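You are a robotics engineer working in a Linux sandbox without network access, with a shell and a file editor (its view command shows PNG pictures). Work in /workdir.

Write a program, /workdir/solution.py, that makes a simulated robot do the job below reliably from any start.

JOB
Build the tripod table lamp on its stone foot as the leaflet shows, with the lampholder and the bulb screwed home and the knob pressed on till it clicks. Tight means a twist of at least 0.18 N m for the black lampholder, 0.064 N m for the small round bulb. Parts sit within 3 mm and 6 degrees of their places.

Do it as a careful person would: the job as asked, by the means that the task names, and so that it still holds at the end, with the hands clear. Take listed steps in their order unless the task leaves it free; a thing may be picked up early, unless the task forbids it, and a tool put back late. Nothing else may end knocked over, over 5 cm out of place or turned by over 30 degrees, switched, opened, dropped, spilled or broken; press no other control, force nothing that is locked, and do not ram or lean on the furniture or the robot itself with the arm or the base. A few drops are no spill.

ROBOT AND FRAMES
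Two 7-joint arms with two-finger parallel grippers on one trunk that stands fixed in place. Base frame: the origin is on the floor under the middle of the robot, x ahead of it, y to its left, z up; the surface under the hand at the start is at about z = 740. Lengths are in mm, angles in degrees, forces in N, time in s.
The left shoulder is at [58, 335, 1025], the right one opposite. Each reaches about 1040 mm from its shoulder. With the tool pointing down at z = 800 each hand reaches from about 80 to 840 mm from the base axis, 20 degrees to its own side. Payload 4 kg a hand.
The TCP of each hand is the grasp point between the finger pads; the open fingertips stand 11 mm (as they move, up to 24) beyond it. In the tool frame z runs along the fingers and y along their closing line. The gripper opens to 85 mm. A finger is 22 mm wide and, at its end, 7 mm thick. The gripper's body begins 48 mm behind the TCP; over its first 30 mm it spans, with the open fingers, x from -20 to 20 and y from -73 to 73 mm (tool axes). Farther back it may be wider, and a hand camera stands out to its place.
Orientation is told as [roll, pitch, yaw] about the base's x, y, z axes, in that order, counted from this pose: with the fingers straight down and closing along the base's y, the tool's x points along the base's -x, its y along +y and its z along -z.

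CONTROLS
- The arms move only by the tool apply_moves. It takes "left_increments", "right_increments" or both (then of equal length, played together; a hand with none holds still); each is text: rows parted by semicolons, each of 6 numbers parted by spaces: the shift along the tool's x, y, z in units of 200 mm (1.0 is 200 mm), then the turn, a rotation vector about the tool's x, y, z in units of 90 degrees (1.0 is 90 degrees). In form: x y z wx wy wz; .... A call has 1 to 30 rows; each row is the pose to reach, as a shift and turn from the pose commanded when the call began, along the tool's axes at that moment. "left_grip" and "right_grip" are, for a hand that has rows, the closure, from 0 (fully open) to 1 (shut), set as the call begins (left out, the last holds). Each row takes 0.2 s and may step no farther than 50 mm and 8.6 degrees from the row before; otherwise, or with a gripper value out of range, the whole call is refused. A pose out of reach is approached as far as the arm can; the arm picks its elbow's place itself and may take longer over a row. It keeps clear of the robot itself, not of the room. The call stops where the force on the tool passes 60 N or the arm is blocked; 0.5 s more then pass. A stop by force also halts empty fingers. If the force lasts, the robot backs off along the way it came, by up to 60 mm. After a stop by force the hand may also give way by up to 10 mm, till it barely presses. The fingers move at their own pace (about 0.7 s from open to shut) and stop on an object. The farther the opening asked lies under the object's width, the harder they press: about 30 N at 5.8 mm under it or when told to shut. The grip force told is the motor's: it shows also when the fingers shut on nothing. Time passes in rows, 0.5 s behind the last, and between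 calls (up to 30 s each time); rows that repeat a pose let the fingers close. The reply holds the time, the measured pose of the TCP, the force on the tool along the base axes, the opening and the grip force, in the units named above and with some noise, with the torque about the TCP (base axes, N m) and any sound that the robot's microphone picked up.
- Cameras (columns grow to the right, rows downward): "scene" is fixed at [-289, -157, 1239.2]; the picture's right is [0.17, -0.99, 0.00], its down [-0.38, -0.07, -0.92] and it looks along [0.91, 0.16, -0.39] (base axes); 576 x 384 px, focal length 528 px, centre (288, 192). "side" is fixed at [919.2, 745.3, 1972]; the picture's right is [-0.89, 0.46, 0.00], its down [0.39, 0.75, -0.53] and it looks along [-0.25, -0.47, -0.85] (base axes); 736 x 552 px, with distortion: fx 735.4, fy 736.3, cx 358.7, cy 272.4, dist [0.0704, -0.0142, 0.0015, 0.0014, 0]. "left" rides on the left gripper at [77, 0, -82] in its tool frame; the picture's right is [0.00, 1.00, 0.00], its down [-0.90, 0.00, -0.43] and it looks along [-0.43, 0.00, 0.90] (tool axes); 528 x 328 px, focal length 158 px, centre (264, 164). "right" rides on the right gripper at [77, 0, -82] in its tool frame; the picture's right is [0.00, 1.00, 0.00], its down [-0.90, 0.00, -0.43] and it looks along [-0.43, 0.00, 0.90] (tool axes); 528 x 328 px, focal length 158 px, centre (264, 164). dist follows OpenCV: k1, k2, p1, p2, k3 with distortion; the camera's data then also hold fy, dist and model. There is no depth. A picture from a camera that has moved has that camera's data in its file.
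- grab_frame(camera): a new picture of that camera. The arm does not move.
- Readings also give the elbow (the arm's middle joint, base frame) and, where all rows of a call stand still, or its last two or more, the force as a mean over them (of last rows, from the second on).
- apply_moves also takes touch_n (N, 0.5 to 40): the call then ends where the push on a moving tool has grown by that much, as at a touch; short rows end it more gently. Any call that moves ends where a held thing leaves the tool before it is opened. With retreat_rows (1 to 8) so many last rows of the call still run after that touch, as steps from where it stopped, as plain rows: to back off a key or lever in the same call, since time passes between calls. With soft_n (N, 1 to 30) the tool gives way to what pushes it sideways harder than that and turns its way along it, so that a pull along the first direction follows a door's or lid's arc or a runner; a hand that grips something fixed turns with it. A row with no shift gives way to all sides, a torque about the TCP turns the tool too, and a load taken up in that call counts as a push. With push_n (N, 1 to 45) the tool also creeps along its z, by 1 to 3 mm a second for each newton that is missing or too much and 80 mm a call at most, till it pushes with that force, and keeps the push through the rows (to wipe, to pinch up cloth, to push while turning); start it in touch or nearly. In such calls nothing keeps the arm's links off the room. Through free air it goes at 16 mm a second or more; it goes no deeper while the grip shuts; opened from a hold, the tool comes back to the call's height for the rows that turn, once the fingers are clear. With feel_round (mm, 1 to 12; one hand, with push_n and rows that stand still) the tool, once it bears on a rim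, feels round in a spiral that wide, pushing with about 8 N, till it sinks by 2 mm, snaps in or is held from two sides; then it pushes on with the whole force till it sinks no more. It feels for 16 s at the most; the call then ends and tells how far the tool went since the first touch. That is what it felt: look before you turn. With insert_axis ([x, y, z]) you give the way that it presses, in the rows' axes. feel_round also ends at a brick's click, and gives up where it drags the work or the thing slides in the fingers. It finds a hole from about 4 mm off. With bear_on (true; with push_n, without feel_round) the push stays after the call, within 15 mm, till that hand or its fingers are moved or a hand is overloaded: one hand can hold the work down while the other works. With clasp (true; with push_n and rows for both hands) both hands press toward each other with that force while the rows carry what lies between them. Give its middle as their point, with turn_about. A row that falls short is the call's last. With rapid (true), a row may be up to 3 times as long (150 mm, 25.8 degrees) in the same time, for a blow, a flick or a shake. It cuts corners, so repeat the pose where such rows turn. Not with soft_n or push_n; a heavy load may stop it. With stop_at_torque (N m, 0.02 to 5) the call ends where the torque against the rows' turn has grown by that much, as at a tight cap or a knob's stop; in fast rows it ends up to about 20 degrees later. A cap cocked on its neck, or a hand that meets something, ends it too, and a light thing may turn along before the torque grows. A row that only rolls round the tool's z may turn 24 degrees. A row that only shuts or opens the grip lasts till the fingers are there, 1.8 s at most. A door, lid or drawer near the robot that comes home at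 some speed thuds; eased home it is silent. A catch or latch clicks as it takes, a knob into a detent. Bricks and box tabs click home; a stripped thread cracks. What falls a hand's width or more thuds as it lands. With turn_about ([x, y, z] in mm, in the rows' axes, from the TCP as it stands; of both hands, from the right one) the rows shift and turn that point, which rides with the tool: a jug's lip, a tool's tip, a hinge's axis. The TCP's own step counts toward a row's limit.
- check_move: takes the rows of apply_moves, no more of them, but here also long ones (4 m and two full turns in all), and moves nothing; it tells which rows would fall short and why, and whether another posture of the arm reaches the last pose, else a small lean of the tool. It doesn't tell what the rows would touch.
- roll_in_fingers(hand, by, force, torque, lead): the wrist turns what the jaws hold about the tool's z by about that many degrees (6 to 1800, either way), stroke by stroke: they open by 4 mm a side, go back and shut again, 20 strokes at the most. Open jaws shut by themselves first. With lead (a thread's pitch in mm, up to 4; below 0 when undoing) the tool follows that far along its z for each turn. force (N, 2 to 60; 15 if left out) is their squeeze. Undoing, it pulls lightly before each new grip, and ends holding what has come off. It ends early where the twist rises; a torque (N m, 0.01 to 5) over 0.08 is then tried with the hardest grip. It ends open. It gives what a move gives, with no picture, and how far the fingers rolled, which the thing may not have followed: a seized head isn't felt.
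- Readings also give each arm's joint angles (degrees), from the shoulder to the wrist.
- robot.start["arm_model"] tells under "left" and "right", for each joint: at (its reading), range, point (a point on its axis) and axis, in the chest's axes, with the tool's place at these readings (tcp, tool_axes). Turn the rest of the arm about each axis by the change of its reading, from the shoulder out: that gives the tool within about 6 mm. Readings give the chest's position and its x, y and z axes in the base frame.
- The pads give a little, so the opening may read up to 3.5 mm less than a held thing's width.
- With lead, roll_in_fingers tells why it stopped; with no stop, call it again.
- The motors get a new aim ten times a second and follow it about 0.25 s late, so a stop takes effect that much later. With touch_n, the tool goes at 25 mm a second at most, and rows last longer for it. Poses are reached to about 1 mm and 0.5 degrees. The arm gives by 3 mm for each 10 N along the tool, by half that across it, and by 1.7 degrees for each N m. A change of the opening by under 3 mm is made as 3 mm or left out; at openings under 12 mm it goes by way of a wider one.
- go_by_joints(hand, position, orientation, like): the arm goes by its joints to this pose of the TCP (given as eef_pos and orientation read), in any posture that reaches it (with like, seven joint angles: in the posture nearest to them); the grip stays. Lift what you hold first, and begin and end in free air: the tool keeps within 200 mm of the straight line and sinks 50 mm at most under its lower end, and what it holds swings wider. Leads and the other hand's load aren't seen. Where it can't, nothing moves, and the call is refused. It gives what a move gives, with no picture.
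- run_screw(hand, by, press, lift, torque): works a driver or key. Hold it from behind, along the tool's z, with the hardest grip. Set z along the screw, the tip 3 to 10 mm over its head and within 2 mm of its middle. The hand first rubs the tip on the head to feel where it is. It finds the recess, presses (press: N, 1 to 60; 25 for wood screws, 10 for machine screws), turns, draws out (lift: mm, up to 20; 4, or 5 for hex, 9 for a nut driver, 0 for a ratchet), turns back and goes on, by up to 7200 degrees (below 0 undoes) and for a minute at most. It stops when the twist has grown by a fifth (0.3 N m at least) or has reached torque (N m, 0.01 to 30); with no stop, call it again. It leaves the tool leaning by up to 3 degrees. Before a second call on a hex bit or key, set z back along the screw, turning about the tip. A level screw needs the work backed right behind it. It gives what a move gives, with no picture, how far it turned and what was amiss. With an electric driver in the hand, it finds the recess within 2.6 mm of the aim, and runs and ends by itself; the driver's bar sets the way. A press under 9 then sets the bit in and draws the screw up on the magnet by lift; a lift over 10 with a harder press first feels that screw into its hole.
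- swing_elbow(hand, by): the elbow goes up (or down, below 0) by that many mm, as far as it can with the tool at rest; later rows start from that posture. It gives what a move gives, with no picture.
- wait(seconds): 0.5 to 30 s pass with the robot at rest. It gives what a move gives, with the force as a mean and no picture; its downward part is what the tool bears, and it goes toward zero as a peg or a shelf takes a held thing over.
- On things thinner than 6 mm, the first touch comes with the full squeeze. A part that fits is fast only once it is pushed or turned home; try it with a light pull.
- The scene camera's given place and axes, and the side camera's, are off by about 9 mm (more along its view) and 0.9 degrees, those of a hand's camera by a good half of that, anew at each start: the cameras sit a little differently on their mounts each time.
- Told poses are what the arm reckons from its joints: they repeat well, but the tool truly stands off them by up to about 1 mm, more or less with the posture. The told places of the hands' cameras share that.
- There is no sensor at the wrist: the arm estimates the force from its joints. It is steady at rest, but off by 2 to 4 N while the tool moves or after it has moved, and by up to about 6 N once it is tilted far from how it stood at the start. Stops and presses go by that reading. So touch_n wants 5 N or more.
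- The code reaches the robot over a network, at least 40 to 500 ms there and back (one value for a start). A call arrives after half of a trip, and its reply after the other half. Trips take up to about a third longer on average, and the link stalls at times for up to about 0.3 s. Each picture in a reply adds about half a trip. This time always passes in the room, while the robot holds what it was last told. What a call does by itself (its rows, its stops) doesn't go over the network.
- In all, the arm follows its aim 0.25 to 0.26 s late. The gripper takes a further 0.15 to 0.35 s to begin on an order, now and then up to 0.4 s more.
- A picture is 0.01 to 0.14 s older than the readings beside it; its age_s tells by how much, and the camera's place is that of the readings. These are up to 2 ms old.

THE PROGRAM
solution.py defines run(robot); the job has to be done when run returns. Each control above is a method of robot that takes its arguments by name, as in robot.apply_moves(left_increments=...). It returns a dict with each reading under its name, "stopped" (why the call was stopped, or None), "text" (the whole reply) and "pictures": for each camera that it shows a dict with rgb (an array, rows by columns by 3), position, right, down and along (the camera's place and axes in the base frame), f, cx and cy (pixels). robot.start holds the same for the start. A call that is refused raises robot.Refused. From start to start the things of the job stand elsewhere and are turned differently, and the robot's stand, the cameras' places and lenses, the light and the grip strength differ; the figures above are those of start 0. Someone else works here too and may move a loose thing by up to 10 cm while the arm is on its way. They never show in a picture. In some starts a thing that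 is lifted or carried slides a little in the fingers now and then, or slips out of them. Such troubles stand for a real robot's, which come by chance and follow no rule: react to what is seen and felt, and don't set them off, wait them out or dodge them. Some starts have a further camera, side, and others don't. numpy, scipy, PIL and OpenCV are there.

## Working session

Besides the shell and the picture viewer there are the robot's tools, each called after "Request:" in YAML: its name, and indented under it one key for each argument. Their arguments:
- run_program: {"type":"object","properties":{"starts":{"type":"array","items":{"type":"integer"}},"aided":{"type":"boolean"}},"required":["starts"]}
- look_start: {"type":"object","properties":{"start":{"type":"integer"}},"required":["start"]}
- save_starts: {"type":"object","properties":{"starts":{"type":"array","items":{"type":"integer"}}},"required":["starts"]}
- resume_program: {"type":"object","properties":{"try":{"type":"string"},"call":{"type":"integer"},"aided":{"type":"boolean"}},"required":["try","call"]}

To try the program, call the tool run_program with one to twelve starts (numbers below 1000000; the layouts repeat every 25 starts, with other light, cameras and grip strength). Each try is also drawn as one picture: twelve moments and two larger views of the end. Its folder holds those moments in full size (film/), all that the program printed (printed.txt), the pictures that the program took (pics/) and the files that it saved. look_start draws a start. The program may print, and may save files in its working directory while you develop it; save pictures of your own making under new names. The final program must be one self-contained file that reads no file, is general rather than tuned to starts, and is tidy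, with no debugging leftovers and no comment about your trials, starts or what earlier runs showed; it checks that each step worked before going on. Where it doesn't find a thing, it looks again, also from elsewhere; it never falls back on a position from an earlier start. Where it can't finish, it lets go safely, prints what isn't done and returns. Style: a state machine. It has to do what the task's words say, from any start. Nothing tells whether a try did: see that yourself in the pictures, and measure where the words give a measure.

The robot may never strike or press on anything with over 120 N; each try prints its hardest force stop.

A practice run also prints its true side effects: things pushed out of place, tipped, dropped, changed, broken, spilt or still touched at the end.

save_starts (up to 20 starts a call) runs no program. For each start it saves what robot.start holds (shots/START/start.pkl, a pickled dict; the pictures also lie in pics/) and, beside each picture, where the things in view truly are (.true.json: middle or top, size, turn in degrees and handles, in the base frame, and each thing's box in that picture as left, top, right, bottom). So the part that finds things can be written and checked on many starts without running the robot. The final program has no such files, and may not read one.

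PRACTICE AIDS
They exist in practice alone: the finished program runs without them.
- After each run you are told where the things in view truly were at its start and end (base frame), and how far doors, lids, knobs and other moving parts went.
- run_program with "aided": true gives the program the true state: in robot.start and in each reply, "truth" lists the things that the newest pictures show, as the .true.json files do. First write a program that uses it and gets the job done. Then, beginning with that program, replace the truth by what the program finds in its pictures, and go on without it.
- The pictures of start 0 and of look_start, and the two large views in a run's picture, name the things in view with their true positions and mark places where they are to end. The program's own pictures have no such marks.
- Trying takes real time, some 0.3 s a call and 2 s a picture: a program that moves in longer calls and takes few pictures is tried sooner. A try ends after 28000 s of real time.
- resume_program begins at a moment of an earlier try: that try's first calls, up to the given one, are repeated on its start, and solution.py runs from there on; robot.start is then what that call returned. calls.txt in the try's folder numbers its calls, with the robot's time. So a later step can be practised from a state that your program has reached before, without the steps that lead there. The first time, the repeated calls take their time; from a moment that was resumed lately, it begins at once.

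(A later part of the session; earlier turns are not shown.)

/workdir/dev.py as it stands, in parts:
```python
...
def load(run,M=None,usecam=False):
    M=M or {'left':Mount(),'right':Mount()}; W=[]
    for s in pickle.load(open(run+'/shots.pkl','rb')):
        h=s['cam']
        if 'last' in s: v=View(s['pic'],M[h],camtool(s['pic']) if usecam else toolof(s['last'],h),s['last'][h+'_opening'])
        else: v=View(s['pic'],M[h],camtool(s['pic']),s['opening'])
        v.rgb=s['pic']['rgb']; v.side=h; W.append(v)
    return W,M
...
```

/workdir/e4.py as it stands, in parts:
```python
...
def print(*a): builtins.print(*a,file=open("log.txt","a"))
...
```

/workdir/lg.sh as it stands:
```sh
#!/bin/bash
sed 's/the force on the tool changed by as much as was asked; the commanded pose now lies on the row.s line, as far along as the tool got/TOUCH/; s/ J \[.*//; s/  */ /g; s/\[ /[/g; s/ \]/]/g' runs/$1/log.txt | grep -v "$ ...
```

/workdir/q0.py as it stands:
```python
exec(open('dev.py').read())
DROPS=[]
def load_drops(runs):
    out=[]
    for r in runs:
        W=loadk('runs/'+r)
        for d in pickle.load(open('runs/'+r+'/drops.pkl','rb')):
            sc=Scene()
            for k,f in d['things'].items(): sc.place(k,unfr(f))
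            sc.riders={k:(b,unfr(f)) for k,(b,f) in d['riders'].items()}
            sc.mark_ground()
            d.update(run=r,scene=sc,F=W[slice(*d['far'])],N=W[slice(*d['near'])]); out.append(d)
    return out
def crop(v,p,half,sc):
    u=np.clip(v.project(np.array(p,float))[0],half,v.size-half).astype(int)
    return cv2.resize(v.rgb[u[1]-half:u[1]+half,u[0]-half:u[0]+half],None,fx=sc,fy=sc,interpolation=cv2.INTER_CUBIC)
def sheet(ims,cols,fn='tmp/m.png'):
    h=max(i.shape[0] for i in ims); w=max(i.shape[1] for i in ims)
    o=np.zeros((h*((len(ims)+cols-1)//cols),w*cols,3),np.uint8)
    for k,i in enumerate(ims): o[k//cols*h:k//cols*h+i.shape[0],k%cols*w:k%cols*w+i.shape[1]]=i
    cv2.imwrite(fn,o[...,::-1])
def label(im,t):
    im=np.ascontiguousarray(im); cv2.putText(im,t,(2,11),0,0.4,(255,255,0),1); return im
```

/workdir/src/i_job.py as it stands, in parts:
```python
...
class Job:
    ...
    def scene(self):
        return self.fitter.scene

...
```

```bash
cd /workdir; cat src/h_fitting.py src/i_job.py
```

```text
# ---------------------------------------------------------------- fitting the parts

KNOB_HEIGHT = 16.0
MEETING = np.array([430.0, 60.0, 1120.0])
TIGHT = "the twist at the wrist rose"


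def spiral(way, stretch, pitch=0.95):
    """Offsets to try round an aim, the likeliest first, where the doubt is so many times greater along this bearing."""
    points = np.array([((i + j % 2 / 2) * pitch, j * 0.866 * pitch, 0) for i in range(-9, 10) for j in range(-5, 6)])
    order = np.argsort(np.hypot(points[:, 0] / stretch, points[:, 1]), kind="stable")
    return list(standing(0, 0, 0, way).out(points[order]))


class Fitter(Bench):
    """Takes the parts and puts them together."""

    def __init__(self, robot):
        super().__init__(robot)
        self.rolled = dict.fromkeys(THREADS, 0.0)

    def take(self, name, plan):
        hand = plan.hand

        def grasp():
            return levelled(spun(self.scene[name].frame, plan.spin) * plan.grip, UP * (finger_tip(plan.width) - 6))
        hand.set_opening(plan.wide)
        self.travel(hand, hand.aloft(grasp()))
        views = [hand.look()]
        self.confirm(views, name)
        self.mind_neighbours(views[0], name)
        self.approach(hand, grasp().shifted(UP * 25))
        views.append(hand.look())
        self.confirm(views, name)
        hand.move(grasp().shifted(UP * 20))
        hand.move(grasp(), step=4, touch_n=8)
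        hand.grasp(self.scene[name].at(spun(self.scene[name].frame, plan.spin)), plan.grip, plan.width)

    def shift_foot(self, plan):
        """Carries the foot to its site, just clear of the table, and looks where it has come to stand."""
        hand = plan.hand
        self.take("foot", plan)
        hand.load = None
        hand.rise(10, step=3)
        for frame in plan.path[2:-1]:
            if hand.follow([hand.pose_for(frame.shifted(-UP * 20))], step=8, turn_step=3):
                break
        hand.lower(hand.aim.shifted(-UP * 12), force=12, step=1)
        self.scene.place("foot", standing(*hand.carried.p[:2], TABLE_Z, hand.carried.yaw - plan.spin))
        self.let_go(hand, FOOT.wide)
        self.confirm([self.look_at(hand, self.scene["foot"].frame.p, twist, 300) for twist in (-50, 50)], "foot", 10)

    def let_go(self, hand, opening, rise=45):
        hand.release(opening)
        hand.rise(rise)

    def lay(self, name, plan):
        """Lowers the part till it touches the table, and lets go of it."""
        hand = plan.hand
        self.approach(hand, hand.pose_for(plan.path[0].shifted(UP * 25)))
        hand.lower(hand.pose_for(plan.path[0].shifted(-UP * 15)))
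        self.scene.last_seen[name] = plan.path[0]
        self.let_go(hand, plan.wide)

    def aim(self, name, plan):
        """Brings the part over its place, and takes a fresh bearing on that and on the part."""
        hand, base = plan.hand, plan.base

        def hover():
            return hand.pose_for(self.scene[base].frame * plan.path[-1])
        self.travel(hand, hand.aloft(hover().shifted(-heading(hover().azimuth) * (120 if plan.width > 50 else 60))))
        views = [hand.look()]
        self.confirm(views, base)
        self.mind_neighbours(views[0], base)
        for _ in range(3):
            self.approach(hand, hover())
            views.append(hand.look())
            if hand.track(views[-1], self.scene.standing()) < 1.2:
                break
        self.confirm(views, base)
        hand.move(*[hand.pose_for(self.scene[base].frame * frame) for frame in plan.path[:0:-1]], touch_n=10)

    def probe(self, hand, mouth, depth):
        """Comes down on the mouth, free of the arm's own small errors, and goes on till it touches; gives the level then."""
        force, pace = (5.5, 0.6) if hand.load.kind == "leg" else (7.0, 1.0)
        for above, step in ((10, 3.0), (6, 2.0), (3, 1.5)):
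            if hand.lower(hand.pose_for(mouth.shifted(UP * above)), step=step):
                return hand.level
            hand.trim(hand.hold.p)
        for down, step in ((min(depth, 7), pace), (depth - 9, 3.0), (depth, 1.5)):
            goal = hand.pose_for(mouth.shifted(-UP * down))
            if goal.p[2] < hand.aim.p[2] - 0.5 and hand.lower(goal, force if step < 1 else 7.0, step):
                break
        return hand.level

    def insert(self, hand, mouth, gap, tries):
        """Feels the load into a place that lies this gap below its mouth, trying round the aim where it meets a rim."""
        nominal = mouth.p[2] - TABLE_Z
        offsets, rims = [], []
        for _ in range(tries):
            if not offsets:
                offsets, rims = spiral(hand.aim.azimuth, 2.2 if hand.slid else 1.01), [nominal] * 2
                if gap < 6:
                    rims = [self.probe(hand, mouth.shifted(heading(hand.aim.azimuth + 90) * 4.5), 6)] * 2
                    log("rim", rims[0])  #dbg
                    hand.rise(8, step=3)
            log("offset", offsets[0][:2])  #dbg
            level = self.probe(hand, mouth.shifted(offsets.pop(0)), gap + 6.5)
            log("try", hand.load.name, "level %.1f" % level, "off", (hand.carried.p - mouth.p)[:2], "F", hand.force)  #dbg
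            if level < nominal - gap - 4.5:
                hand.rise(nominal + 12 - level, step=4)
                break
            if level < np.median(rims[-3:]) - gap + min(6, 0.45 * gap):
                return
            on_rim = -4 < level - nominal < 10
            touch = (hand.tool, mouth.p[2] - 0.5) if on_rim else None
            rims += [level] if on_rim else []
            hand.rise(max(4.0, nominal + 12 - level), step=4)
            if hand.track(hand.look(), self.scene.standing(), touch) > 1.2:
                offsets = []
        raise Misfit("the %s does not go in" % hand.load.name)

    def inspect(self, hand):
        """Shows the load to the other hand's camera from the side, to learn how it sits in the fingers."""
        other, side = self.other(hand), hand.outward
        self.ready(other)
        place = MEETING * (1, side, 1)
        self.travel(hand, Pose(place, 0, 0))
        self.busy.append(other)
        self.cross(other, Pose(place + (0, -170 * side, 48) - tool_axes(90 * side, 58) @ CAMERA_MOUNT.p, 90 * side, 58))
        for azimuth in (0, -25, 25):
            hand.move(Pose(place, azimuth, 0))
            hand.rest()
            share, slide = slide_from_aside(other.look(), hand.tool, hand.opening, hand.load.at(hand.carried))
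            log("inspect", share, slide.p[::2], turn_of(slide.R)[1])  #dbg
            if share > 0.55:
                hand.hold, hand.imprint, hand.slid = slide * hand.hold, None, True
                hand.track(hand.look())
                return

    def leave(self, name, plan):
        """Lets go of a part that is in its place, and draws the hand clear."""
        hand, part = plan.hand, PARTS[name]
        self.scene.seat(name, "foot", plan.path[0])
        if part is LEG:
            hand.release(17)
            out = self.scene[name].frame.R[:, 0]
            hand.move(hand.aim.shifted(out * 4 + UP * 12), hand.aim.shifted(out * 10 + UP * 45), step=8)
        else:
            self.let_go(hand, part.wide, 30)

    def press_knob(self, hand):
        """Presses the knob with the edge of the shut fingers till it clicks."""
        hand.set_opening(0)
        edge = hand.aim.R @ (2 - PAD_HALF, 0, finger_tip(0))
        on_top = Pose(self.scene["knob"].frame.p + UP * KNOB_HEIGHT - edge, hand.aim.azimuth, hand.aim.tilt)
        for step in (1.5, 3.0, 4.5):
            hand.move(on_top.shifted(UP * 14), on_top.shifted(UP * 5), step=5)
            hand.lower(on_top.shifted(-UP * 25), force=38, step=step)
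            note(hand, "pressed")  #dbg
            hand.move(on_top.shifted(UP * 25), step=8)
            if hand.clicked:
                return
        raise Trouble("the knob does not click")

    def screw(self, name, plan):
        """Turns a part that sits on its thread till it is tight."""
        hand, part, (lead, torque) = plan.hand, PARTS[name], THREADS[name]
        expected, rolled = 360 * (part.rest - part.seat) / lead, 0.0
        self.scene.seat(name, "foot", plan.path[0])
        if hand.slid:
            hand.release(part.wide)
            hand.move(levelled(self.scene[name].frame.shifted(UP * (part.rest - part.seat)) * plan.grip), step=2, turn_step=2)
        hand.load, tight = None, False
        while not tight and rolled < 2 * expected:
            hand.reply = self.robot.roll_in_fingers(hand=hand.side, by=720, force=20, torque=torque, lead=lead)
            rolled += max(1.0, float(re.search(r"fingers rolled: (-?[\d.]+)", hand.reply["text"]).group(1)))
            tight = TIGHT in (hand.reply["stopped"] or "")
            log("rolled", rolled, hand.reply["stopped"], hand.tool.p)  #dbg
        hand.aim = hand.measured()
        self.let_go(hand, max(part.wide, hand.opening))
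        hand.reset_aim()
        self.rolled[name] += rolled
        if not tight or self.rolled[name] < 0.5 * expected:
            raise Trouble("the %s has not been screwed home" % name)

    def seen_in_place(self, name, hand):
        """Looks whether the part stands in its place on the lamp."""
        scene = self.scene
        self.travel(hand, hand.aloft(hand.aim))
        views = [hand.look()]
        self.confirm(views, "foot", 6 if name in THREADS else 2)
        thing = scene[name].at(scene[name].frame)
        fit(views, {thing: (1, 1, 3, 2, 2, 2)}, (3, 2, 1.5), scene.standing())
        share, count = support(views, thing, scene.standing())
        off = scene[name].frame.inverse() * thing.frame
        log("check", name, off.p, turn_of(off.R), share, count)  #dbg
        return share > 0.65 and count >= 15 and norm(off.p) < 3


# ---------------------------------------------------------------- the job

ATTEMPTS = 12
POOR = -32.0


class Job:
    """The state machine. Each state is a method that gives the next one; a Trouble leads to `recover`."""

    def __init__(self, robot):
        self.robot, self.fitter = robot, Fitter(robot)
        self.to_do = list(PARTS)
        self.plan = self.trouble = None
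        self.surveyed = self.sited = self.tidied = False
        self.failures = self.shifts = 0

    def run(self):
        state = self.survey
        while state:
            TAG[0] = state.__name__ + " " + (self.to_do or [""])[0]  #dbg
            checkpoint(self, state)  #dbg
            try:
                state = state()
            except (Trouble, self.robot.Refused) as trouble:
                log("TROUBLE", trouble)  #dbg
                self.trouble = trouble
                self.failures += ATTEMPTS // 3 if isinstance(trouble, Hopeless) else 1
                state = None if state == self.give_up else self.recover if self.failures < ATTEMPTS + 4 else self.give_up

    @property
    def scene(self):
        return self.fitter.scene

    @property
    def name(self):
        return self.to_do[0]

    @property
    def hand(self):
        """The hand that holds something, or else the one that was at work."""
        return max(self.fitter.busy + self.fitter.hands, key=lambda hand: bool(hand.load))

    @property
    def fastened(self):
        """Whether the part in turn is one that is screwed or pressed on."""
        return self.name in ("knob", *THREADS)

    def survey(self):
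        self.fitter.survey()
        self.surveyed, self.failures = True, 0
        return self.site

    def site(self):
        """Brings the foot to where all the remaining steps can be done, or else the next one, unless it stands there."""
        scene, hands, good_enough = self.scene, self.fitter.hands, -17 - 8 * self.shifts
        site = choose_site(scene, hands, self.to_do, good_enough)
        self.sited = site is scene["foot"].frame
        site = site or choose_site(scene, hands, self.to_do[:1], good_enough)
        if site is None or self.shifts > ATTEMPTS:
            raise Hopeless("there is no place to fit the %s" % self.name)
        if site is scene["foot"].frame:
            self.shifts = 0
            return self.choose
        self.plan = plan_shift(scene, site, hands)
        if self.fitter.ready(self.plan.hand):
            self.shifts += 1
            self.fitter.shift_foot(self.plan)
        return self.site

    def choose(self):
        """Plans the part's way onto the lamp; or, where it has come to lie badly, to a better place first."""
        scene, hands, ready = self.scene, self.fitter.hands, stands_ready(self.scene, self.name)
        if self.failures >= ATTEMPTS:
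            return self.give_up
        plan = plan_part(scene, self.name, hands)
        if not ready or self.failures and not self.tidied and self.name not in scene.riders and (not plan or plan.worth < POOR):
            plan = plan_rest(scene, self.name, hands) or plan
        if not plan and not ready:
            scene.remove(self.name)
            raise Hopeless("there is no getting hold of the %s" % self.name)
        if not plan:
            return self.site
        self.plan = plan
        log("=====", self.name, plan.hand.side, levelled(plan.grip).tilt, levelled(plan.grip).azimuth, plan.worth)  #dbg
        describe(self)  #dbg
        return self.take if self.fitter.ready(plan.hand) else self.choose

    def take(self):
        hand = self.plan.hand
        self.fitter.take(self.name, self.plan)
        if self.scene.base_of(self.name) == "foot":
            return self.fasten
        self.scene.remove(self.name)
        hand.rise(30, step=6)
        hand.track(hand.look())
        return self.carry

    def carry(self):
        if not self.plan.base:
            self.fitter.lay(self.name, self.plan)
            return self.take_stock
        self.fitter.aim(self.name, self.plan)
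        return self.insert

    def insert(self):
        part, plan = PARTS[self.name], self.plan
        mouth, rest = (part.mouth, part.rest) if plan.base == "foot" else (SHAPES[plan.base].height, plan.path[0].p[2])
        place = self.scene[plan.base].frame * plan.path[0]
        plan.hand.clicked = False
        self.fitter.insert(plan.hand, place.shifted(UP * (mouth - plan.path[0].p[2])), mouth - rest, min(8 + 5 * self.failures, 26))
        if plan.base == "foot":
            return self.fasten
        self.scene.last_seen[self.name] = place
        self.fitter.let_go(plan.hand, plan.wide)
        return self.take_stock

    def take_stock(self):
        """Looks how a part has come to rest that was put down to be taken afresh."""
        self.failures, self.tidied = self.failures + 1, True
        self.fitter.seek(self.plan.hand, self.name)
        return self.choose

    def fasten(self):
        if self.name in THREADS:
            self.fitter.screw(self.name, self.plan)
        else:
            self.fitter.leave(self.name, self.plan)
        if self.name == "knob":
            self.fitter.press_knob(self.plan.hand)
        return self.check

    def check(self):
        if not self.fitter.seen_in_place(self.name, self.plan.hand) and not self.fastened:
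            self.scene.remove(self.name)
            self.fitter.seek(self.plan.hand, self.name)
            if self.scene.base_of(self.name) != "foot":
                raise Trouble("the %s has not stayed in its place" % self.name)
        self.to_do.pop(0)
        self.failures, self.tidied = 0, False
        return self.finish if not self.to_do else self.choose if self.sited else self.site

    def recover(self):
        """Gets the hand clear, and notes what has fallen or been moved."""
        scene, hand = self.scene, self.hand
        hand.rest(1.0)
        if hand.load and hand.emptied:
            scene.last_seen[self.name], hand.load, self.tidied = hand.carried, None, False
            self.fitter.fallen.add(self.name)
        if self.plan and hand is self.plan.hand and not hand.load:
            hand.set_opening(max(hand.opening, self.plan.wide))
        if "fell short" in str(self.trouble) or "blocked" in str(self.trouble):
            hand.reset_aim()
            hand.straighten()
        else:
            hand.rise(30)
        if not hand.load and self.failures >= ATTEMPTS:
            return self.give_up
        return self.look_again if self.surveyed else self.survey

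    def look_again(self):
        """Finds what is not where it was, and takes the work up where it stands."""
        scene, hand = self.scene, self.hand
        moved = getattr(self.trouble, "name", None)
        if moved in PARTS:
            scene.remove(moved)
        elif moved:
            self.fitter.search(hand, moved)
            self.sited &= moved != "foot"
        for name in self.to_do[bool(hand.load):]:
            if name not in scene.things and self.failures < ATTEMPTS:
                self.fitter.seek(hand, name)
        if hand.load:
            return self.replan
        if scene.base_of(self.name) == "foot" and not self.fastened:
            return self.check
        return self.choose if self.sited or not stands_ready(scene, self.name) else self.site

    def replan(self):
        """Finds a new way for the part in the fingers: onto the lamp or, if that keeps failing, down to be taken afresh."""
        scene, name, hand = self.scene, self.name, self.hand
        if isinstance(self.trouble, Misfit) and hand.load.kind == "leg":
            self.fitter.inspect(hand)
        grip, stubborn = hand.hold.inverse(), self.failures >= ATTEMPTS or isinstance(self.trouble, Misfit) and self.failures % 3 == 0
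        plan = self.plan.base == "foot" and not stubborn and plan_put(scene, name, hand, grip)
        plan = plan or plan_down(scene, self.plan._replace(grip=grip), name, berths(scene, name, hand, hand.carried.R), fixed=True)
        if not plan:
            raise Hopeless("there is no way to put the %s down" % name)
        self.plan = plan
        describe(self)  #dbg
        return self.carry

    def finish(self):
        for hand in self.fitter.busy:
            self.fitter.cross(hand, hand.parked())
        print("The lamp is built.")

    def give_up(self):
        print("Not done: %s (%s)." % (", ".join(self.to_do), self.trouble))
        hand = self.hand
        if hand.load:
            hand.lower(hand.aim.at_height(TABLE_Z), step=4)
            self.fitter.let_go(hand, self.plan.wide)
        for hand in self.fitter.busy:
            self.fitter.cross(hand, hand.parked())


def run(robot):
    Job(robot).run()
```

```bash
cd /workdir; python3 - <<'E'
import json,glob
for f in sorted(glob.glob('shots/*/pics/*scene.true.json'))[:4]:
    d=json.load(open(f))
    d=d if isinstance(d,list) else d.get('things',d)
    for t in d:
        if 'bulb' in str(t.get('name','')) or 'tray' in str(t.get('name','')) or 'board' in str(t.get('name','')): print(f[:9],t)
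E
./lg.sh 034_start161 "confirm\|offset\|cal \|find" 170 | head -70; cat x11.py; cat build.py; cat hooks.py
```

```text
shots/0/p {'name': 'small round bulb', 'centre': [368.0, -138.0, 779.0], 'size': [40.0, 40.0, 67.0], 'yaw': -134.0, 'tilt': 0, 'foot_top_z': [746.0, 813.0], 'box': [347, 276, 374, 313]}
shots/0/p {'name': 'lamp fittings board', 'centre': [387.0, -72.0, 753.0], 'size': [180.0, 125.0, 26.0], 'yaw': -134.0, 'tilt': 0, 'foot_top_z': [740.0, 766.0], 'box': [253, 267, 388, 354]}
shots/1/p {'name': 'small round bulb', 'centre': [381.0, -271.0, 779.0], 'size': [40.0, 40.0, 67.0], 'yaw': -129.0, 'tilt': 0, 'foot_top_z': [746.0, 813.0], 'box': [374, 276, 403, 314]}
shots/1/p {'name': 'lamp fittings board', 'centre': [394.0, -204.0, 753.0], 'size': [180.0, 125.0, 26.0], 'yaw': -129.0, 'tilt': 0, 'foot_top_z': [740.0, 766.0], 'box': [267, 277, 415, 360]}
shots/10/ {'name': 'small round bulb', 'centre': [339.0, 182.0, 779.0], 'size': [40.0, 40.0, 67.0], 'yaw': -81.0, 'tilt': 0, 'foot_top_z': [746.0, 813.0], 'box': [353, 186, 373, 214]}
shots/11/ {'name': 'small round bulb', 'centre': [341.0, 129.0, 779.0], 'size': [40.0, 40.0, 67.0], 'yaw': -84.0, 'tilt': 0, 'foot_top_z': [746.0, 813.0], 'box': [292, 286, 319, 321]}
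shots/11/ {'name': 'lamp fittings board', 'centre': [303.0, 186.0, 753.0], 'size': [180.0, 125.0, 26.0], 'yaw': -84.0, 'tilt': 0, 'foot_top_z': [740.0, 766.0], 'box': [194, 278, 333, 370]}
[11|1] overview [643.85 417.85 740.] [0.17]
[14|2] overview [491.71 363.66 740.] [0.79]
[63|9] mount left [2.35 -1.09 -2.44 0.53 0.05 -0.07 -0.42]
[68|10] shaft [1.32 82.97 1.58]
[81|12] grasp leg 1 op 10.00 off [0.05 -0.22 0.32] [-0.06 -0.03 -0.15]
[88|12] DROP leg 1 [450.7 214.6 1035.4]
[88|12] TROUBLE the leg 1 has slipped out of the fingers
[106|15] glimpse leg 1 1.96 [379.31 309.38 745.] 90.00
[158|20] examine leg 1 1.99 [381.11 307.42 745.] lean 90.0 axis [-0.83 0.55 0.]
[158|20] true [381. 307. 745.] tilt 90 yaw -124.00 err [0.11 0.42 0.]
[159|20] ends [181.6 171.72]
[168|20] ===== leg 1 left -95.00 90.00 -50.72
[168|20] retrieve leg 1 to None [591.42 578.27 745.] lean 90 pick -5.00 put -5.00 width 12 worth -50.72
[185|22] TROUBLE the leg 1 is not where it was
[228|27] examine leg 1 2.01 [380.48 307.28 745.] lean 90.0 axis [0.83 -0.55 0.]
[228|27] true [381. 307. 745.] tilt 90 yaw -124.00 err [-0.52 0.28 0.]
[228|27] ends [140.54 190.5]
[238|27] ===== leg 1 left -95.00 90.00 -50.73
[238|27] retrieve leg 1 to None [591.42 578.27 745.] lean 90 pick -5.00 put -5.00 width 12 worth -50.73
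[256|29] TROUBLE the leg 1 is not where it was
[301|34] examine leg 1 2.00 [380.44 307.28 745.] lean 90.0 axis [0.83 -0.55 0.]
[301|34] true [381. 307. 745.] tilt 90 yaw -124.00 err [-0.56 0.28 0.]
[301|34] ends [151.87 192.97]
[311|34] ===== leg 1 left -95.00 90.00 -50.73
[311|34] retrieve leg 1 to None [591.42 578.27 745.] lean 90 pick -5.00 put -5.00 width 12 worth -50.73
[330|36] TROUBLE the leg 1 is not where it was
[375|41] examine leg 1 2.01 [380.8 307.55 745.] lean 90.0 axis [-0.83 0.55 0.]
[375|41] true [381. 307. 745.] tilt 90 yaw -124.00 err [-0.2 0.55 0.]
[375|41] ends [194.37 159.03]
[385|41] ===== leg 1 left -95.00 90.00 -50.73
[385|41] retrieve leg 1 to None [591.42 578.27 745.] lean 90 pick -5.00 put -5.00 width 12 worth -50.73
[408|43] grasp leg 1 op 12.00 off [0.36 0.05 0.26] [-0.11 0.2 -0.14]
[411|44] track leg 1 [0. 0.3] turn 0.1 under [0.01 -0.01 -0.11] margin 0.1 
[467|49] examine leg 1 1.76 [572.19 633.83 745.] lean 90.0 axis [-0.65 0.76 0.]
[467|49] true [572. 634. 745.] tilt 90 yaw -140.00 err [0.19 -0.17 0.]
[467|49] ends [198.93 116.33]
[467|49] ===== leg 1 left -35.00 90.00 -18.13
[467|49] retrieve leg 1 to rack [20.45 -42. 7.8] lean 0 pick 55.00 put -35.00 width 12 worth -18.13
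[485|51] grasp leg 1 op 12.00 off [0.55 -0.46 0.43] [-0.03 -0. -0.05]
[488|52] track leg 1 [0.07 -0.18] turn -0.1 under [-0.08 0.1 0.] margin 0.1 
[504|54] track leg 1 [0.55 -0.55] turn -0.3 under [0.14 0.11 0.23] margin 0.1 
[512|54] try leg 1 level 5.9 off [-0.33 0.24] F [1. -1.7 0.7]
[552|59] examine leg 1 1.86 [280.95 404.01 803.7] lean 2.9 axis [-0.03 0.04 1.]
[552|59] true [281. 404. 804.] tilt 3 yaw -51.00 err [-0.05 0.01 -0.3]
[552|59] ends [132.92 67.45]
[552|59] seated leg 1 rack [0.16 -0.25 -0.01] 0.01
[552|59] DONE leg 1 6
[576|61] grasp bulb op 38.00 off [-0.49 0.04 -0.17] [-0.1 0.2 -0.03]
[585|61] DROP bulb [585.1 500.3 998.4]
[585|61] TROUBLE the bulb has slipped out of the fingers
[601|64] glimpse bulb 1.46 [576.1 511.46 755.7] 74.00
[644|69] examine bulb 1.07 [591.27 498.95 776.3] lean 38.9 axis [-0.62 -0.09 0.78]
[644|69] true [583. 498. 773.] tilt 0 yaw -84.00 err [8.27 0.95 3.3]
[660|72] glimpse bulb 1.38 [581.7 497.08 755.7] 74.00
[700|77] examine bulb 1.02 [591. 500.54 776.56] lean 40.1 axis [-0.61 -0.2 0.76]
[700|77] true [583. 498. 773.] tilt 0 yaw -84.00 err [8. 2.54 3.56]
[714|80] glimpse bulb 1.38 [596.44 477.65 755.7] 74.00
[753|85] examine bulb 1.12 [571.74 506.17 785.17] lean 81.5 axis [0.77 -0.62 0.15]
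[753|85] true [583. 498. 773.] tilt 0 yaw -84.00 err [-11.26 8.17 12.17]
[768|88] glimpse bulb 1.65 [597.71 520.8 755.7] 74.00
[808|93] examine bulb 0.93 [570.22 495.1 781.14] lean 64.9 axis [0.89 0.18 0.42]
[808|93] true [583. 498. 773.] tilt 0 yaw -84.00 err [-12.78 -2.9 8.14]
[822|96] glimpse bulb 1.49 [575.14 510.27 755.7] 74.00
[866|101] examine bulb 1.09 [595.76 492.94 786.73] lean 88.0 axis [-0.94 0.34 0.03]
[866|101] true [583. 498. 773.] tilt 0 yaw -84.00 err [12.76 -5.06 13.73]
[866|101] TROUBLE the bulb is nowhere to be seen
[892|106] examine bulb 1.65 [582.05 492.85 773.9] lean 21.1 axis [0.04 0.36 0.93]
[892|106] true [583. 498. 773.] tilt 0 yaw -84.00 err [-0.95 -5.15 0.9]
[892|106] ends [104.45 -6.84]
[893|106] ===== bulb left -15.00 0.00 -5.11
NO=start_no(); RNG=np.random.default_rng(NO)
LIST=['knob','collar','cup','holder'] if NO%2==0 else ['leg 1','bulb','leg 2','leg 3']
if CK: LIST=CK['plain']['to_do']
STAGE=dict.fromkeys(LIST,0)
if CK: STAGE[LIST[0]]=2
_rwr=right_way_round
def right_way_round(views,thing,others,expected):
    f=_rwr(views,thing,others,expected)
    return max([thing.frame,thing.frame*thing.shape.flip],key=lambda f:f.R[:,2]@expected.R[:,2]) if thing.kind in('knob','collar','cup','holder') else f
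def site(J):
    J.to_do=[n for n in LIST if STAGE[n]<3]; J.sited=True; return J.choose
Job.site=site
_choose=Job.choose
def choose(J):
    n=J.name; sc=J.scene; B=J.fitter
    if J.failures>=ATTEMPTS: STAGE[n]=2
    if stands_ready(sc,n) or J.failures>=ATTEMPTS:
        if STAGE[n]==2:
            log('DONE',n,J.failures); STAGE[n]=3; J.to_do.pop(0); J.failures=0
            return J.choose if J.to_do else J.finish
        if PARTS[n].stands:
            STAGE[n]+=1; log('FLIP BELIEF',n); sc.place(n,sc[n].frame*WHOLE[n].flip,WHOLE[n]); J.failures=0
        else:
            part=PARTS[n]; cloud=sc.cloud([n]); th=sc[n]
            lifts=[[spun(th.frame,s).shifted(UP*z) for z in (0,35)] for s in part.spins]
            ways=[(best_path(h,lifts,g,part.wide,cloud),c,h,g) for c,g in part.grips() for h in B.hands]
            J.plan=P=max([Plan(w[0]-c,h,g,part.width,part.wide,w[1][0].yaw-th.frame.yaw,'foot',[]) for w,c,h,g in ways if w],key=lambda p:p.worth)
            if not B.ready(P.hand): return J.choose
            h=P.hand; B.take(n,P); sc.remove(n); h.rise(30,step=6); STAGE[n]=2; g=h.aim
            q=free_spots(sc,n,h)[RNG.integers(3)]
            B.travel(h,h.aloft(h.within_reach(h.unwound(Pose(np.r_[q[:2],g.p[2]],g.azimuth,g.tilt)),5)))
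            h.play([h.aim],min(85,P.width+8)); h.play([h.aim],0); log('DROP',n,h.tool.p); h.mind_load()
    return _choose(J)
choose.__name__='choose'; Job.choose=choose
import glob,sys,re,base64,pickle
final='final' in sys.argv
extra=[a for a in sys.argv[1:] if a.endswith('.py')]
src=''.join(open(f).read() for f in sorted(glob.glob('/workdir/src/*.py')))
if final:
    src=''.join(l for l in src.splitlines(True) if not l.rstrip().endswith('#dbg'))
else:
    src+='\n'+open('/workdir/hooks.py').read()
    ck=[a for a in sys.argv[1:] if a.endswith('.pkl')]
    src+='\nCK=%s\n'%('pickle.loads(%r)'%open(ck[0],'rb').read() if ck else None)
    if ck: print('resume at call',pickle.load(open(ck[0],'rb'))['n'])
    for e in extra: src+='\n'+open(e).read()
compile(src,'s','exec')
open('/workdir/solution.py','w').write(src)
print(len(src.splitlines()),'lines')
import pickle,time,builtins,os,sys,traceback
np.set_printoptions(precision=2,suppress=True,linewidth=170)
SHOTS=[]; T0=time.time(); TAG=['']
def log(*a):
    builtins.print('[%d|%d]'%(time.time()-T0,len(SHOTS)),*[('%.2f'%x if isinstance(x,float) else x) for x in a],file=open('log.txt','a'))
def keep(hand,picture):
    SHOTS.append(dict(tag=TAG[0],cam=hand.side,pic=picture,last={k:v for k,v in hand.reply.items() if k not in('pictures','text','truth')},mount=hand.mount.offset.copy(),load=hand.load and (hand.load.name,hand.hold.p,hand.hold.R),known=hand.mount.known))
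def dump():
    pickle.dump(SHOTS,open('shots.pkl','wb'))
def note(hand,what=''):
    r=hand.reply; snd=[l for l in r['text'].splitlines() if 'sound' in l.lower() or 'heard' in l.lower()]
    log(what,hand.side,'p',hand.tool.p,'d',hand.tool.p-hand.aim.p,'F',hand.force,'op',hand.opening,'g',hand.read('gripper_force'),'stop',r['stopped'],snd,'J',np.round(hand.read('joint angles')).astype(int),'ease %.0f tw %.0f'%(hand.ease(hand.aim),hand.twist(hand.aim)))
class Traced:
    def __init__(s,robot): s.robot=robot; s.start=robot.start; s.Refused=robot.Refused; s.n=0; s.truth=None
    def __getattr__(s,name):
        f=getattr(s.robot,name)
        def call(**k):
            r=f(**k); s.n+=1
            if name=='grab_frame':
                txt='#%d'%len(SHOTS); T=r.get('truth'); s.truth=T.get('things',T) if isinstance(T,dict) else T
            else:
                h=k.get('hand') or ('left' if 'left_increments' in k else 'right' if 'right_increments' in k else None)
                a={x:(('%d rows -> '%(y.count(';')+1))+str(np.array([float(q) for q in y.split(';')[-1].split()])*[200,200,200,90,90,90]) if x.endswith('increments') else y) for x,y in k.items()}
                extra=[l for l in r['text'].splitlines() if not l.startswith(('left_','right_','chest','t: ','left joints allow','right joints allow'))]
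                txt='%s'%a
                if h and h+'_eef_pos' in r: txt+='\n      => t%s p%s o%s F%s T%s op%s J%s'%(r['t'],r[h+'_eef_pos'],r[h+'_orientation'],r[h+'_wrist_force'],r[h+'_torque'],r[h+'_opening'],np.round(r[h+'_joint angles']).astype(int))
                if extra: txt+='\n      !! '+' | '.join(extra)
            builtins.print(s.n,name,txt,file=open('trace.txt','a'))
            return r
        return call

def start_no():
    try: return int(os.getcwd().split('start')[-1])
    except Exception: return 0

def fr(f): return None if f is None else (f.p,f.R)
def unfr(f): return None if f is None else Frame(*f)
def checkpoint(J,state):
    B=J.fitter; name=state.__name__
    if name not in('site','choose','insert','fasten','recover','take_stock'): return
    P=J.plan
    d=dict(n=B.robot.n,state=name,things={k:fr(t.frame) for k,t in B.scene.things.items()},riders={k:(b,fr(f)) for k,(b,f) in B.scene.riders.items()},top=B.scene.unseen_top,ground=B.scene.ground and B.scene.ground.corners,
       hands=[dict(aim=(h.aim.p,h.aim.azimuth,h.aim.tilt),mount=(h.mount.offset,h.mount.known,h.mount.fitted),load=h.load and h.load.name,hold=fr(h.hold),slid=h.slid,imprint=h.load and h.imprint and {k:v for k,v in h.imprint.__dict__.items() if k!='shape'},held_at=h.held_at) for h in B.hands],busy=[h.side for h in B.busy],
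       plan=P and (P.worth,P.hand.side,fr(P.grip),P.width,P.wide,P.spin,P.base,[fr(f) for f in P.path]),whole=[k for k,t in B.scene.things.items() if t.shape is WHOLE.get(t.kind)],last_seen={k:fr(f) for k,f in B.scene.last_seen.items()},fallen=B.fallen,trouble=J.trouble and (type(J.trouble).__name__,str(J.trouble),getattr(J.trouble,'name',None)),
       plain={k:v for k,v in J.__dict__.items() if isinstance(v,(bool,int,float,str,list,set))})
    fn='ck_%03d_%s_%s.pkl'%(B.robot.n,name,(J.to_do or [''])[0].replace(' ',''))
    pickle.dump(d,open(fn,'wb'))
    if name in('choose','recover'): dump()
def restore(J,d):
    B=J.fitter; B.scene.unseen_top=d['top']; B.scene.ground=None if d.get('ground') is None else Solid(d['ground'])
    for k,f in d['things'].items(): B.scene.place(k,unfr(f),WHOLE[k.split()[0]] if k in d.get('whole',()) else None)
    B.scene.riders={k:(b,unfr(f)) for k,(b,f) in d['riders'].items()}
    for h,s in zip(B.hands,d['hands']):
        h.aim=Pose(*s['aim']); h.mount.offset,h.mount.known,h.mount.fitted=s['mount']; h.load=s['load'] and Thing(s['load'],Frame()); h.hold=unfr(s['hold']); h.slid=s.get('slid',False); h.held_at=s['held_at']
        if s.get('imprint'): h.imprint=Imprint.__new__(Imprint); h.imprint.__dict__.update(s['imprint']); h.imprint.shape=WHOLE[h.load.kind]
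    B.busy=[h for h in B.hands if h.side in d['busy']]; B.robot.n=d['n']; J.__dict__.update(d['plain']); B.fallen=d.get('fallen',set()); B.scene.last_seen={k:unfr(f) for k,f in d.get('last_seen',{}).items()}
    if d['plan'] and len(d['plan'])==5: w,side,g,sp,path=d['plan']; p=PARTS[J.name]; d['plan']=(w,side,g,p.width,p.wide,sp,'foot',path)
    if d['plan']: w,side,g,wd,wi,sp,base,path=d['plan']; J.plan=Plan(w,next(h for h in B.hands if h.side==side),unfr(g),wd,wi,sp,base,[unfr(f) for f in path])
    if d['trouble']: c,m,n=d['trouble']; J.trouble=Moved(n) if c=='Moved' else globals().get(c,Trouble)(m)
    for h in B.hands: h.rest()
    return getattr(J,d['state'])
LOOKS=[]
NAMES={'knob':'knob','collar':'collar','bead':'bead','sleeve':'neck sleeve','cup':'cup','holder':'lampholder','cover':'cover','bulb':'bulb','tube':'tube','shade':'lampshade','leg':'lamp leg'}
def witness(B,name,views,frame):
    kind=name.split()[0]; m=frame.out(WHOLE[kind].middle); sc=B.scene
    T=[t for t in getattr(B.robot,'truth',None) or [] if NAMES[kind] in t['name']]
    t=min(T,key=lambda t:norm(t['centre']-m),default=None)
    if t: log('   true',np.array(t['centre']),'tilt',t['tilt'],'yaw',t['yaw'],'err',m-t['centre'])
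    LOOKS.append(dict(name=name,shots=(len(SHOTS)-len(views),len(SHOTS)),true=t,frame=fr(frame),things={k:fr(x.frame) for k,x in sc.things.items()},riders={k:(b,fr(x)) for k,(b,x) in sc.riders.items()},last=fr(sc.last_seen[name])))
    pickle.dump(LOOKS,open('looks.pkl','wb'))
def describe(J):
    P=J.plan
    if P.base!='foot':
        pick=levelled(spun(J.scene[J.name].frame,P.spin)*P.grip).tilt if J.name in J.scene.things else None
        log('retrieve',J.name,'to',P.base,P.path[0].p,'lean %.0f'%P.path[0].lean,'pick',pick,'put',levelled(P.path[0]*P.grip).tilt,'width',P.width,'worth',P.worth)
def run(robot):
    J=Job(Traced(robot))
    if CK:
        first=restore(J,CK); J.survey=first
    try: J.run()
    except Exception: log(traceback.format_exc())
    log('END',J.to_do); dump()
```

```bash
cd /workdir; cat lg.sh g5.py q7.py; grep -n "confirm\|neighbour\|TROUBLE" runs/034_start161/log.txt | sed -n 1,24p | cut -c1-150; ./lg.sh 034_start161 "confirm\|offset\|cal \|find" 170 | tail -22
```

```text
#!/bin/bash
sed 's/the force on the tool changed by as much as was asked; the commanded pose now lies on the row.s line, as far along as the tool got/TOUCH/; s/ J \[.*//; s/  */ /g; s/\[ /[/g; s/ \]/]/g' runs/$1/log.txt | grep -v "${2:-zzzz}" | cut -c1-${3:-200}
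from dev import *
W=loadk(sys.argv[1]); idx=eval(sys.argv[2]); 
box=eval(sys.argv[3]) if len(sys.argv)>3 else (164,110,364,310)
sc=float(sys.argv[4]) if len(sys.argv)>4 else 2.3
mont([W[i].rgb[box[1]:box[3],box[0]:box[2]] for i in idx],int(1900/((box[2]-box[0])*sc)),sc,labels=['%d %s'%(i,W[i].tag) for i in idx])
exec(open('q0.py').read())
from multiprocessing import Pool
cv2.setNumThreads(1)
def mkview(s):
    h=s['cam']; m=Mount(); m.offset=s['mount']; m.known=s['known']
    v=View(s['pic'],m,toolof(s['last'],h),s['last'][h+'_opening']); v.rgb=s['pic']['rgb']; v.side=h; v.tag=s['tag']; return v
def mkscene(d):
    sc=Scene()
    for k,f in d['things'].items(): sc.place(k,unfr(f))
    sc.riders={k:(b,unfr(f)) for k,(b,f) in d['riders'].items()}; sc.mark_ground(); return sc
def cases(spec):
    out=[]
    for r in spec:
        fn='tmp/cases/'+r+'.pkl'
        if not os.path.exists(fn):
            S=pickle.load(open('runs/'+r+'/shots.pkl','rb')); o=[]
            if os.path.exists('runs/'+r+'/drops.pkl'):
                for d in pickle.load(open('runs/'+r+'/drops.pkl','rb')):
                    if d['near'][1]>d['near'][0]: d.update(guess=d['p']+np.array([6,-5,0]),S=S[slice(*d['near'])],run=r); o.append(d)
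            elif os.path.exists('runs/'+r+'/looks.pkl'):
                seen=[]
                for d in pickle.load(open('runs/'+r+'/looks.pkl','rb')):
                    if not d['true'] or d['shots'][1]>len(S): continue
                    d.update(p=np.array(d['true']['centre']),guess=unfr(d['frame']).out(WHOLE[d['name'].split()[0]].middle),S=S[slice(*d['shots'])],run=r)
                    if norm((d['guess']-d['p'])[:2])<30 and sum(norm(d['p']-q)<2 for q in seen)<2 and not ('leg' in d['name'] and d['true']['tilt']<5 and unfr(d['frame']).lean>30): o.append(d); seen.append(d['p'])
            pickle.dump(o,open(fn,'wb'))
        out+=pickle.load(open(fn,'rb'))
    return out
def one(i):
    d=C[i]; t0=time.time(); kind=d['name'].split()[0]; sh=WHOLE[kind]; sc=mkscene(d); N=[mkview(s) for s in d['S']]
    F=sightings(sc,d['name'],N,d['guess'],45); q,f=F[0]
    import io,contextlib
    with contextlib.redirect_stdout(io.StringIO()) as o: f=right_way_round(N,Thing(d['name'],f,sh),sc.standing(),unfr(d['last']) if 'last' in d else Frame())
    t=Thing(d['name'],f,sh); s,n=support(N,t,sc.standing()); e=f.out(sh.middle)-d['p']
    pickle.dump(fr(f),open('tmp/cases/fit_%s_%d.pkl'%(d['run'],d['S'][0]['last']['t']),'wb'))
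    ims=[overlay(v,[t],4,others=sc.standing(),around=d['p'],half=(80 if kind in('leg','shade','tube') else 40)*len(N)//4) for v in N[1:3]]
    ims=[label(cv2.resize(im,(240,240),interpolation=cv2.INTER_AREA),'%d %.2f'%(i,q)) for im in ims]
    tl=d['true']['tilt']; bad=norm(e)>3 or abs(tl-f.lean)>8 and not(kind in EITHER_WAY_UP and abs(180-tl-f.lean)<8)
    return '%2d %s %-7s tilt %3d | q %.2f sup %.2f/%d lean %.0f err %s %s %.0fs %s'%(i,d['run'][-3:],d['name'],tl,q,s,n,f.lean,np.round(e,1),o.getvalue().strip(),time.time()-t0,'<<<' if bad else ''),ims
SPEC='032_start150,032_start151,033_start160,029_start135,029_start141,029_start145,029_start138'
if __name__=='__main__':
    C=cases((SPEC if sys.argv[1]=='all' else sys.argv[1]).split(',')); sel=eval(sys.argv[2]) if len(sys.argv)>2 else range(len(C))
    with Pool(2) as P: R=P.map(one,list(sel),1)
    for l,_ in R: print(l)
    sheet(sum([r[1] for r in R],[]),8)
19:[68|10] confirm foot [0.33 0.02 0.  ] 0.00 0.99 92
21:[73|11] confirm rack [ 0.16 -0.29  0.  ] 0.11 0.85 171
22:[73|11] confirm leg 1 [-0.02  0.06  0.  ] 0.76 44
23:[77|12] confirm rack [-0.14  0.14  0.  ] -0.14 0.90 153
24:[77|12] confirm leg 1 [-0.03  0.11  0.  ] 0.83 44
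27:[88|12] TROUBLE the leg 1 has slipped out of the fingers
34:[180|21] confirm leg 1 [-1.57  0.29  0.  ] -0.21 0.96 50
35:[185|22] confirm leg 1 [-0.07  0.81  0.  ] 0.32 0.39 55
36:[185|22] TROUBLE the leg 1 is not where it was
42:[251|28] confirm leg 1 [-1.04  0.59  0.  ] -0.30 0.94 50
43:[256|29] confirm leg 1 [0.23 0.57 0.  ] 0.37 0.48 55
44:[256|29] TROUBLE the leg 1 is not where it was
50:[325|35] confirm leg 1 [-1.46  0.47  0.  ] -0.41 1.00 50
51:[330|36] confirm leg 1 [0.44 0.83 0.  ] 0.47 0.44 55
52:[330|36] TROUBLE the leg 1 is not where it was
58:[400|42] confirm leg 1 [-1.28  0.58  0.  ] -0.19 1.00 50
59:[405|43] confirm leg 1 [0.02 0.48 0.  ] 0.02 0.57 55
67:[478|50] confirm leg 1 [-0.3  -1.42  0.  ] -0.39 0.81 32
68:[482|51] confirm leg 1 [ 0.27 -0.05  0.  ] 0.05 0.70 57
71:[497|53] confirm rack [-0.06 -0.05  0.  ] -0.04 0.58 12
73:[504|54] confirm rack [ 0.09 -0.11  0.  ] -0.08 0.91 102
81:[564|60] confirm board [ 0.23 -0.01  0.  ] 0.06 0.94 271
82:[564|60] confirm bulb [0.01 0.01 0.  ] 1.00 32
83:[569|61] confirm board [0.06 0.26 0.  ] 0.01 0.95 168
[2212|265] try bulb level 15.1 off [0.04 -2.82] F [0.2 -1.7 2.]
[2215|266] track bulb [2.03 -0.25] turn -7.4 under [-0.55 5.49 0.54] margin 2.5 
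[2221|266] try bulb level 15.3 off [-1.17 2.48] F [2.8 -0.2 1.5]
[2224|267] track bulb [-1.27 0.17] turn 7.4 under [0.63 -6.27 0.34] margin 1.1 
[2229|267] try bulb level 15.0 off [0.34 2.18] F [2. -2.3 1.1]
[2232|268] track bulb [1.02 0.07] turn -3.0 under [-0.21 2.11 -0.11] margin 1.3 
[2238|268] try bulb level 14.2 off [-0.67 -2.62] F [1.9 -2.3 -0.8]
[2241|269] track bulb [2.38 -0.55] turn -7.5 under [-0.52 5.19 0.78] margin 1.5 
[2247|269] try bulb level 14.0 off [1.04 -2.82] F [0.7 0.2 1.6]
[2250|270] track bulb [-0.45 0.72] turn 2.3 under [0.17 -1.74 -0.64] margin 1.5 
[2259|270] try bulb level 10.4 off [-1.53 -6.01] F [1. -1.9 0.8]
[2262|271] track bulb [0.45 0.82] turn -1.3 under [-0.11 1.07 -0.85] margin 0.5 
[2270|271] try bulb level 8.7 off [1.87 -1.11] F [1.1 -0.9 1.8]
[2273|272] track bulb [-0.43 0.55] turn 3.8 under [0.34 -3.41 -0.43] margin 0.5 
[2280|272] try bulb level 6.4 off [-1.13 0.29] F [0.9 0.4 0.9]
[2318|277] examine bulb 2.17 [342.28 129.81 762.26] lean 2.1 axis [0.03 0.02 1.]
[2318|277] true [347. 142. 772.] tilt 76 yaw -100.00 err [-4.72 -12.19 -9.74]
[2318|277] ends [87.68 -41.68]
[2321|277] ===== bulb left -5.00 0.00 -5.68
[2321|277] retrieve bulb to board [60. 32. 6.] lean 0 pick -5.30 put -5.00 width 39 worth -5.68
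[2335|279] TROUBLE the left hand was stopped: stopped in row 5 (left hand): TOUCH
[2345|279] END ['bulb', 'leg 2', 'leg 3']
```

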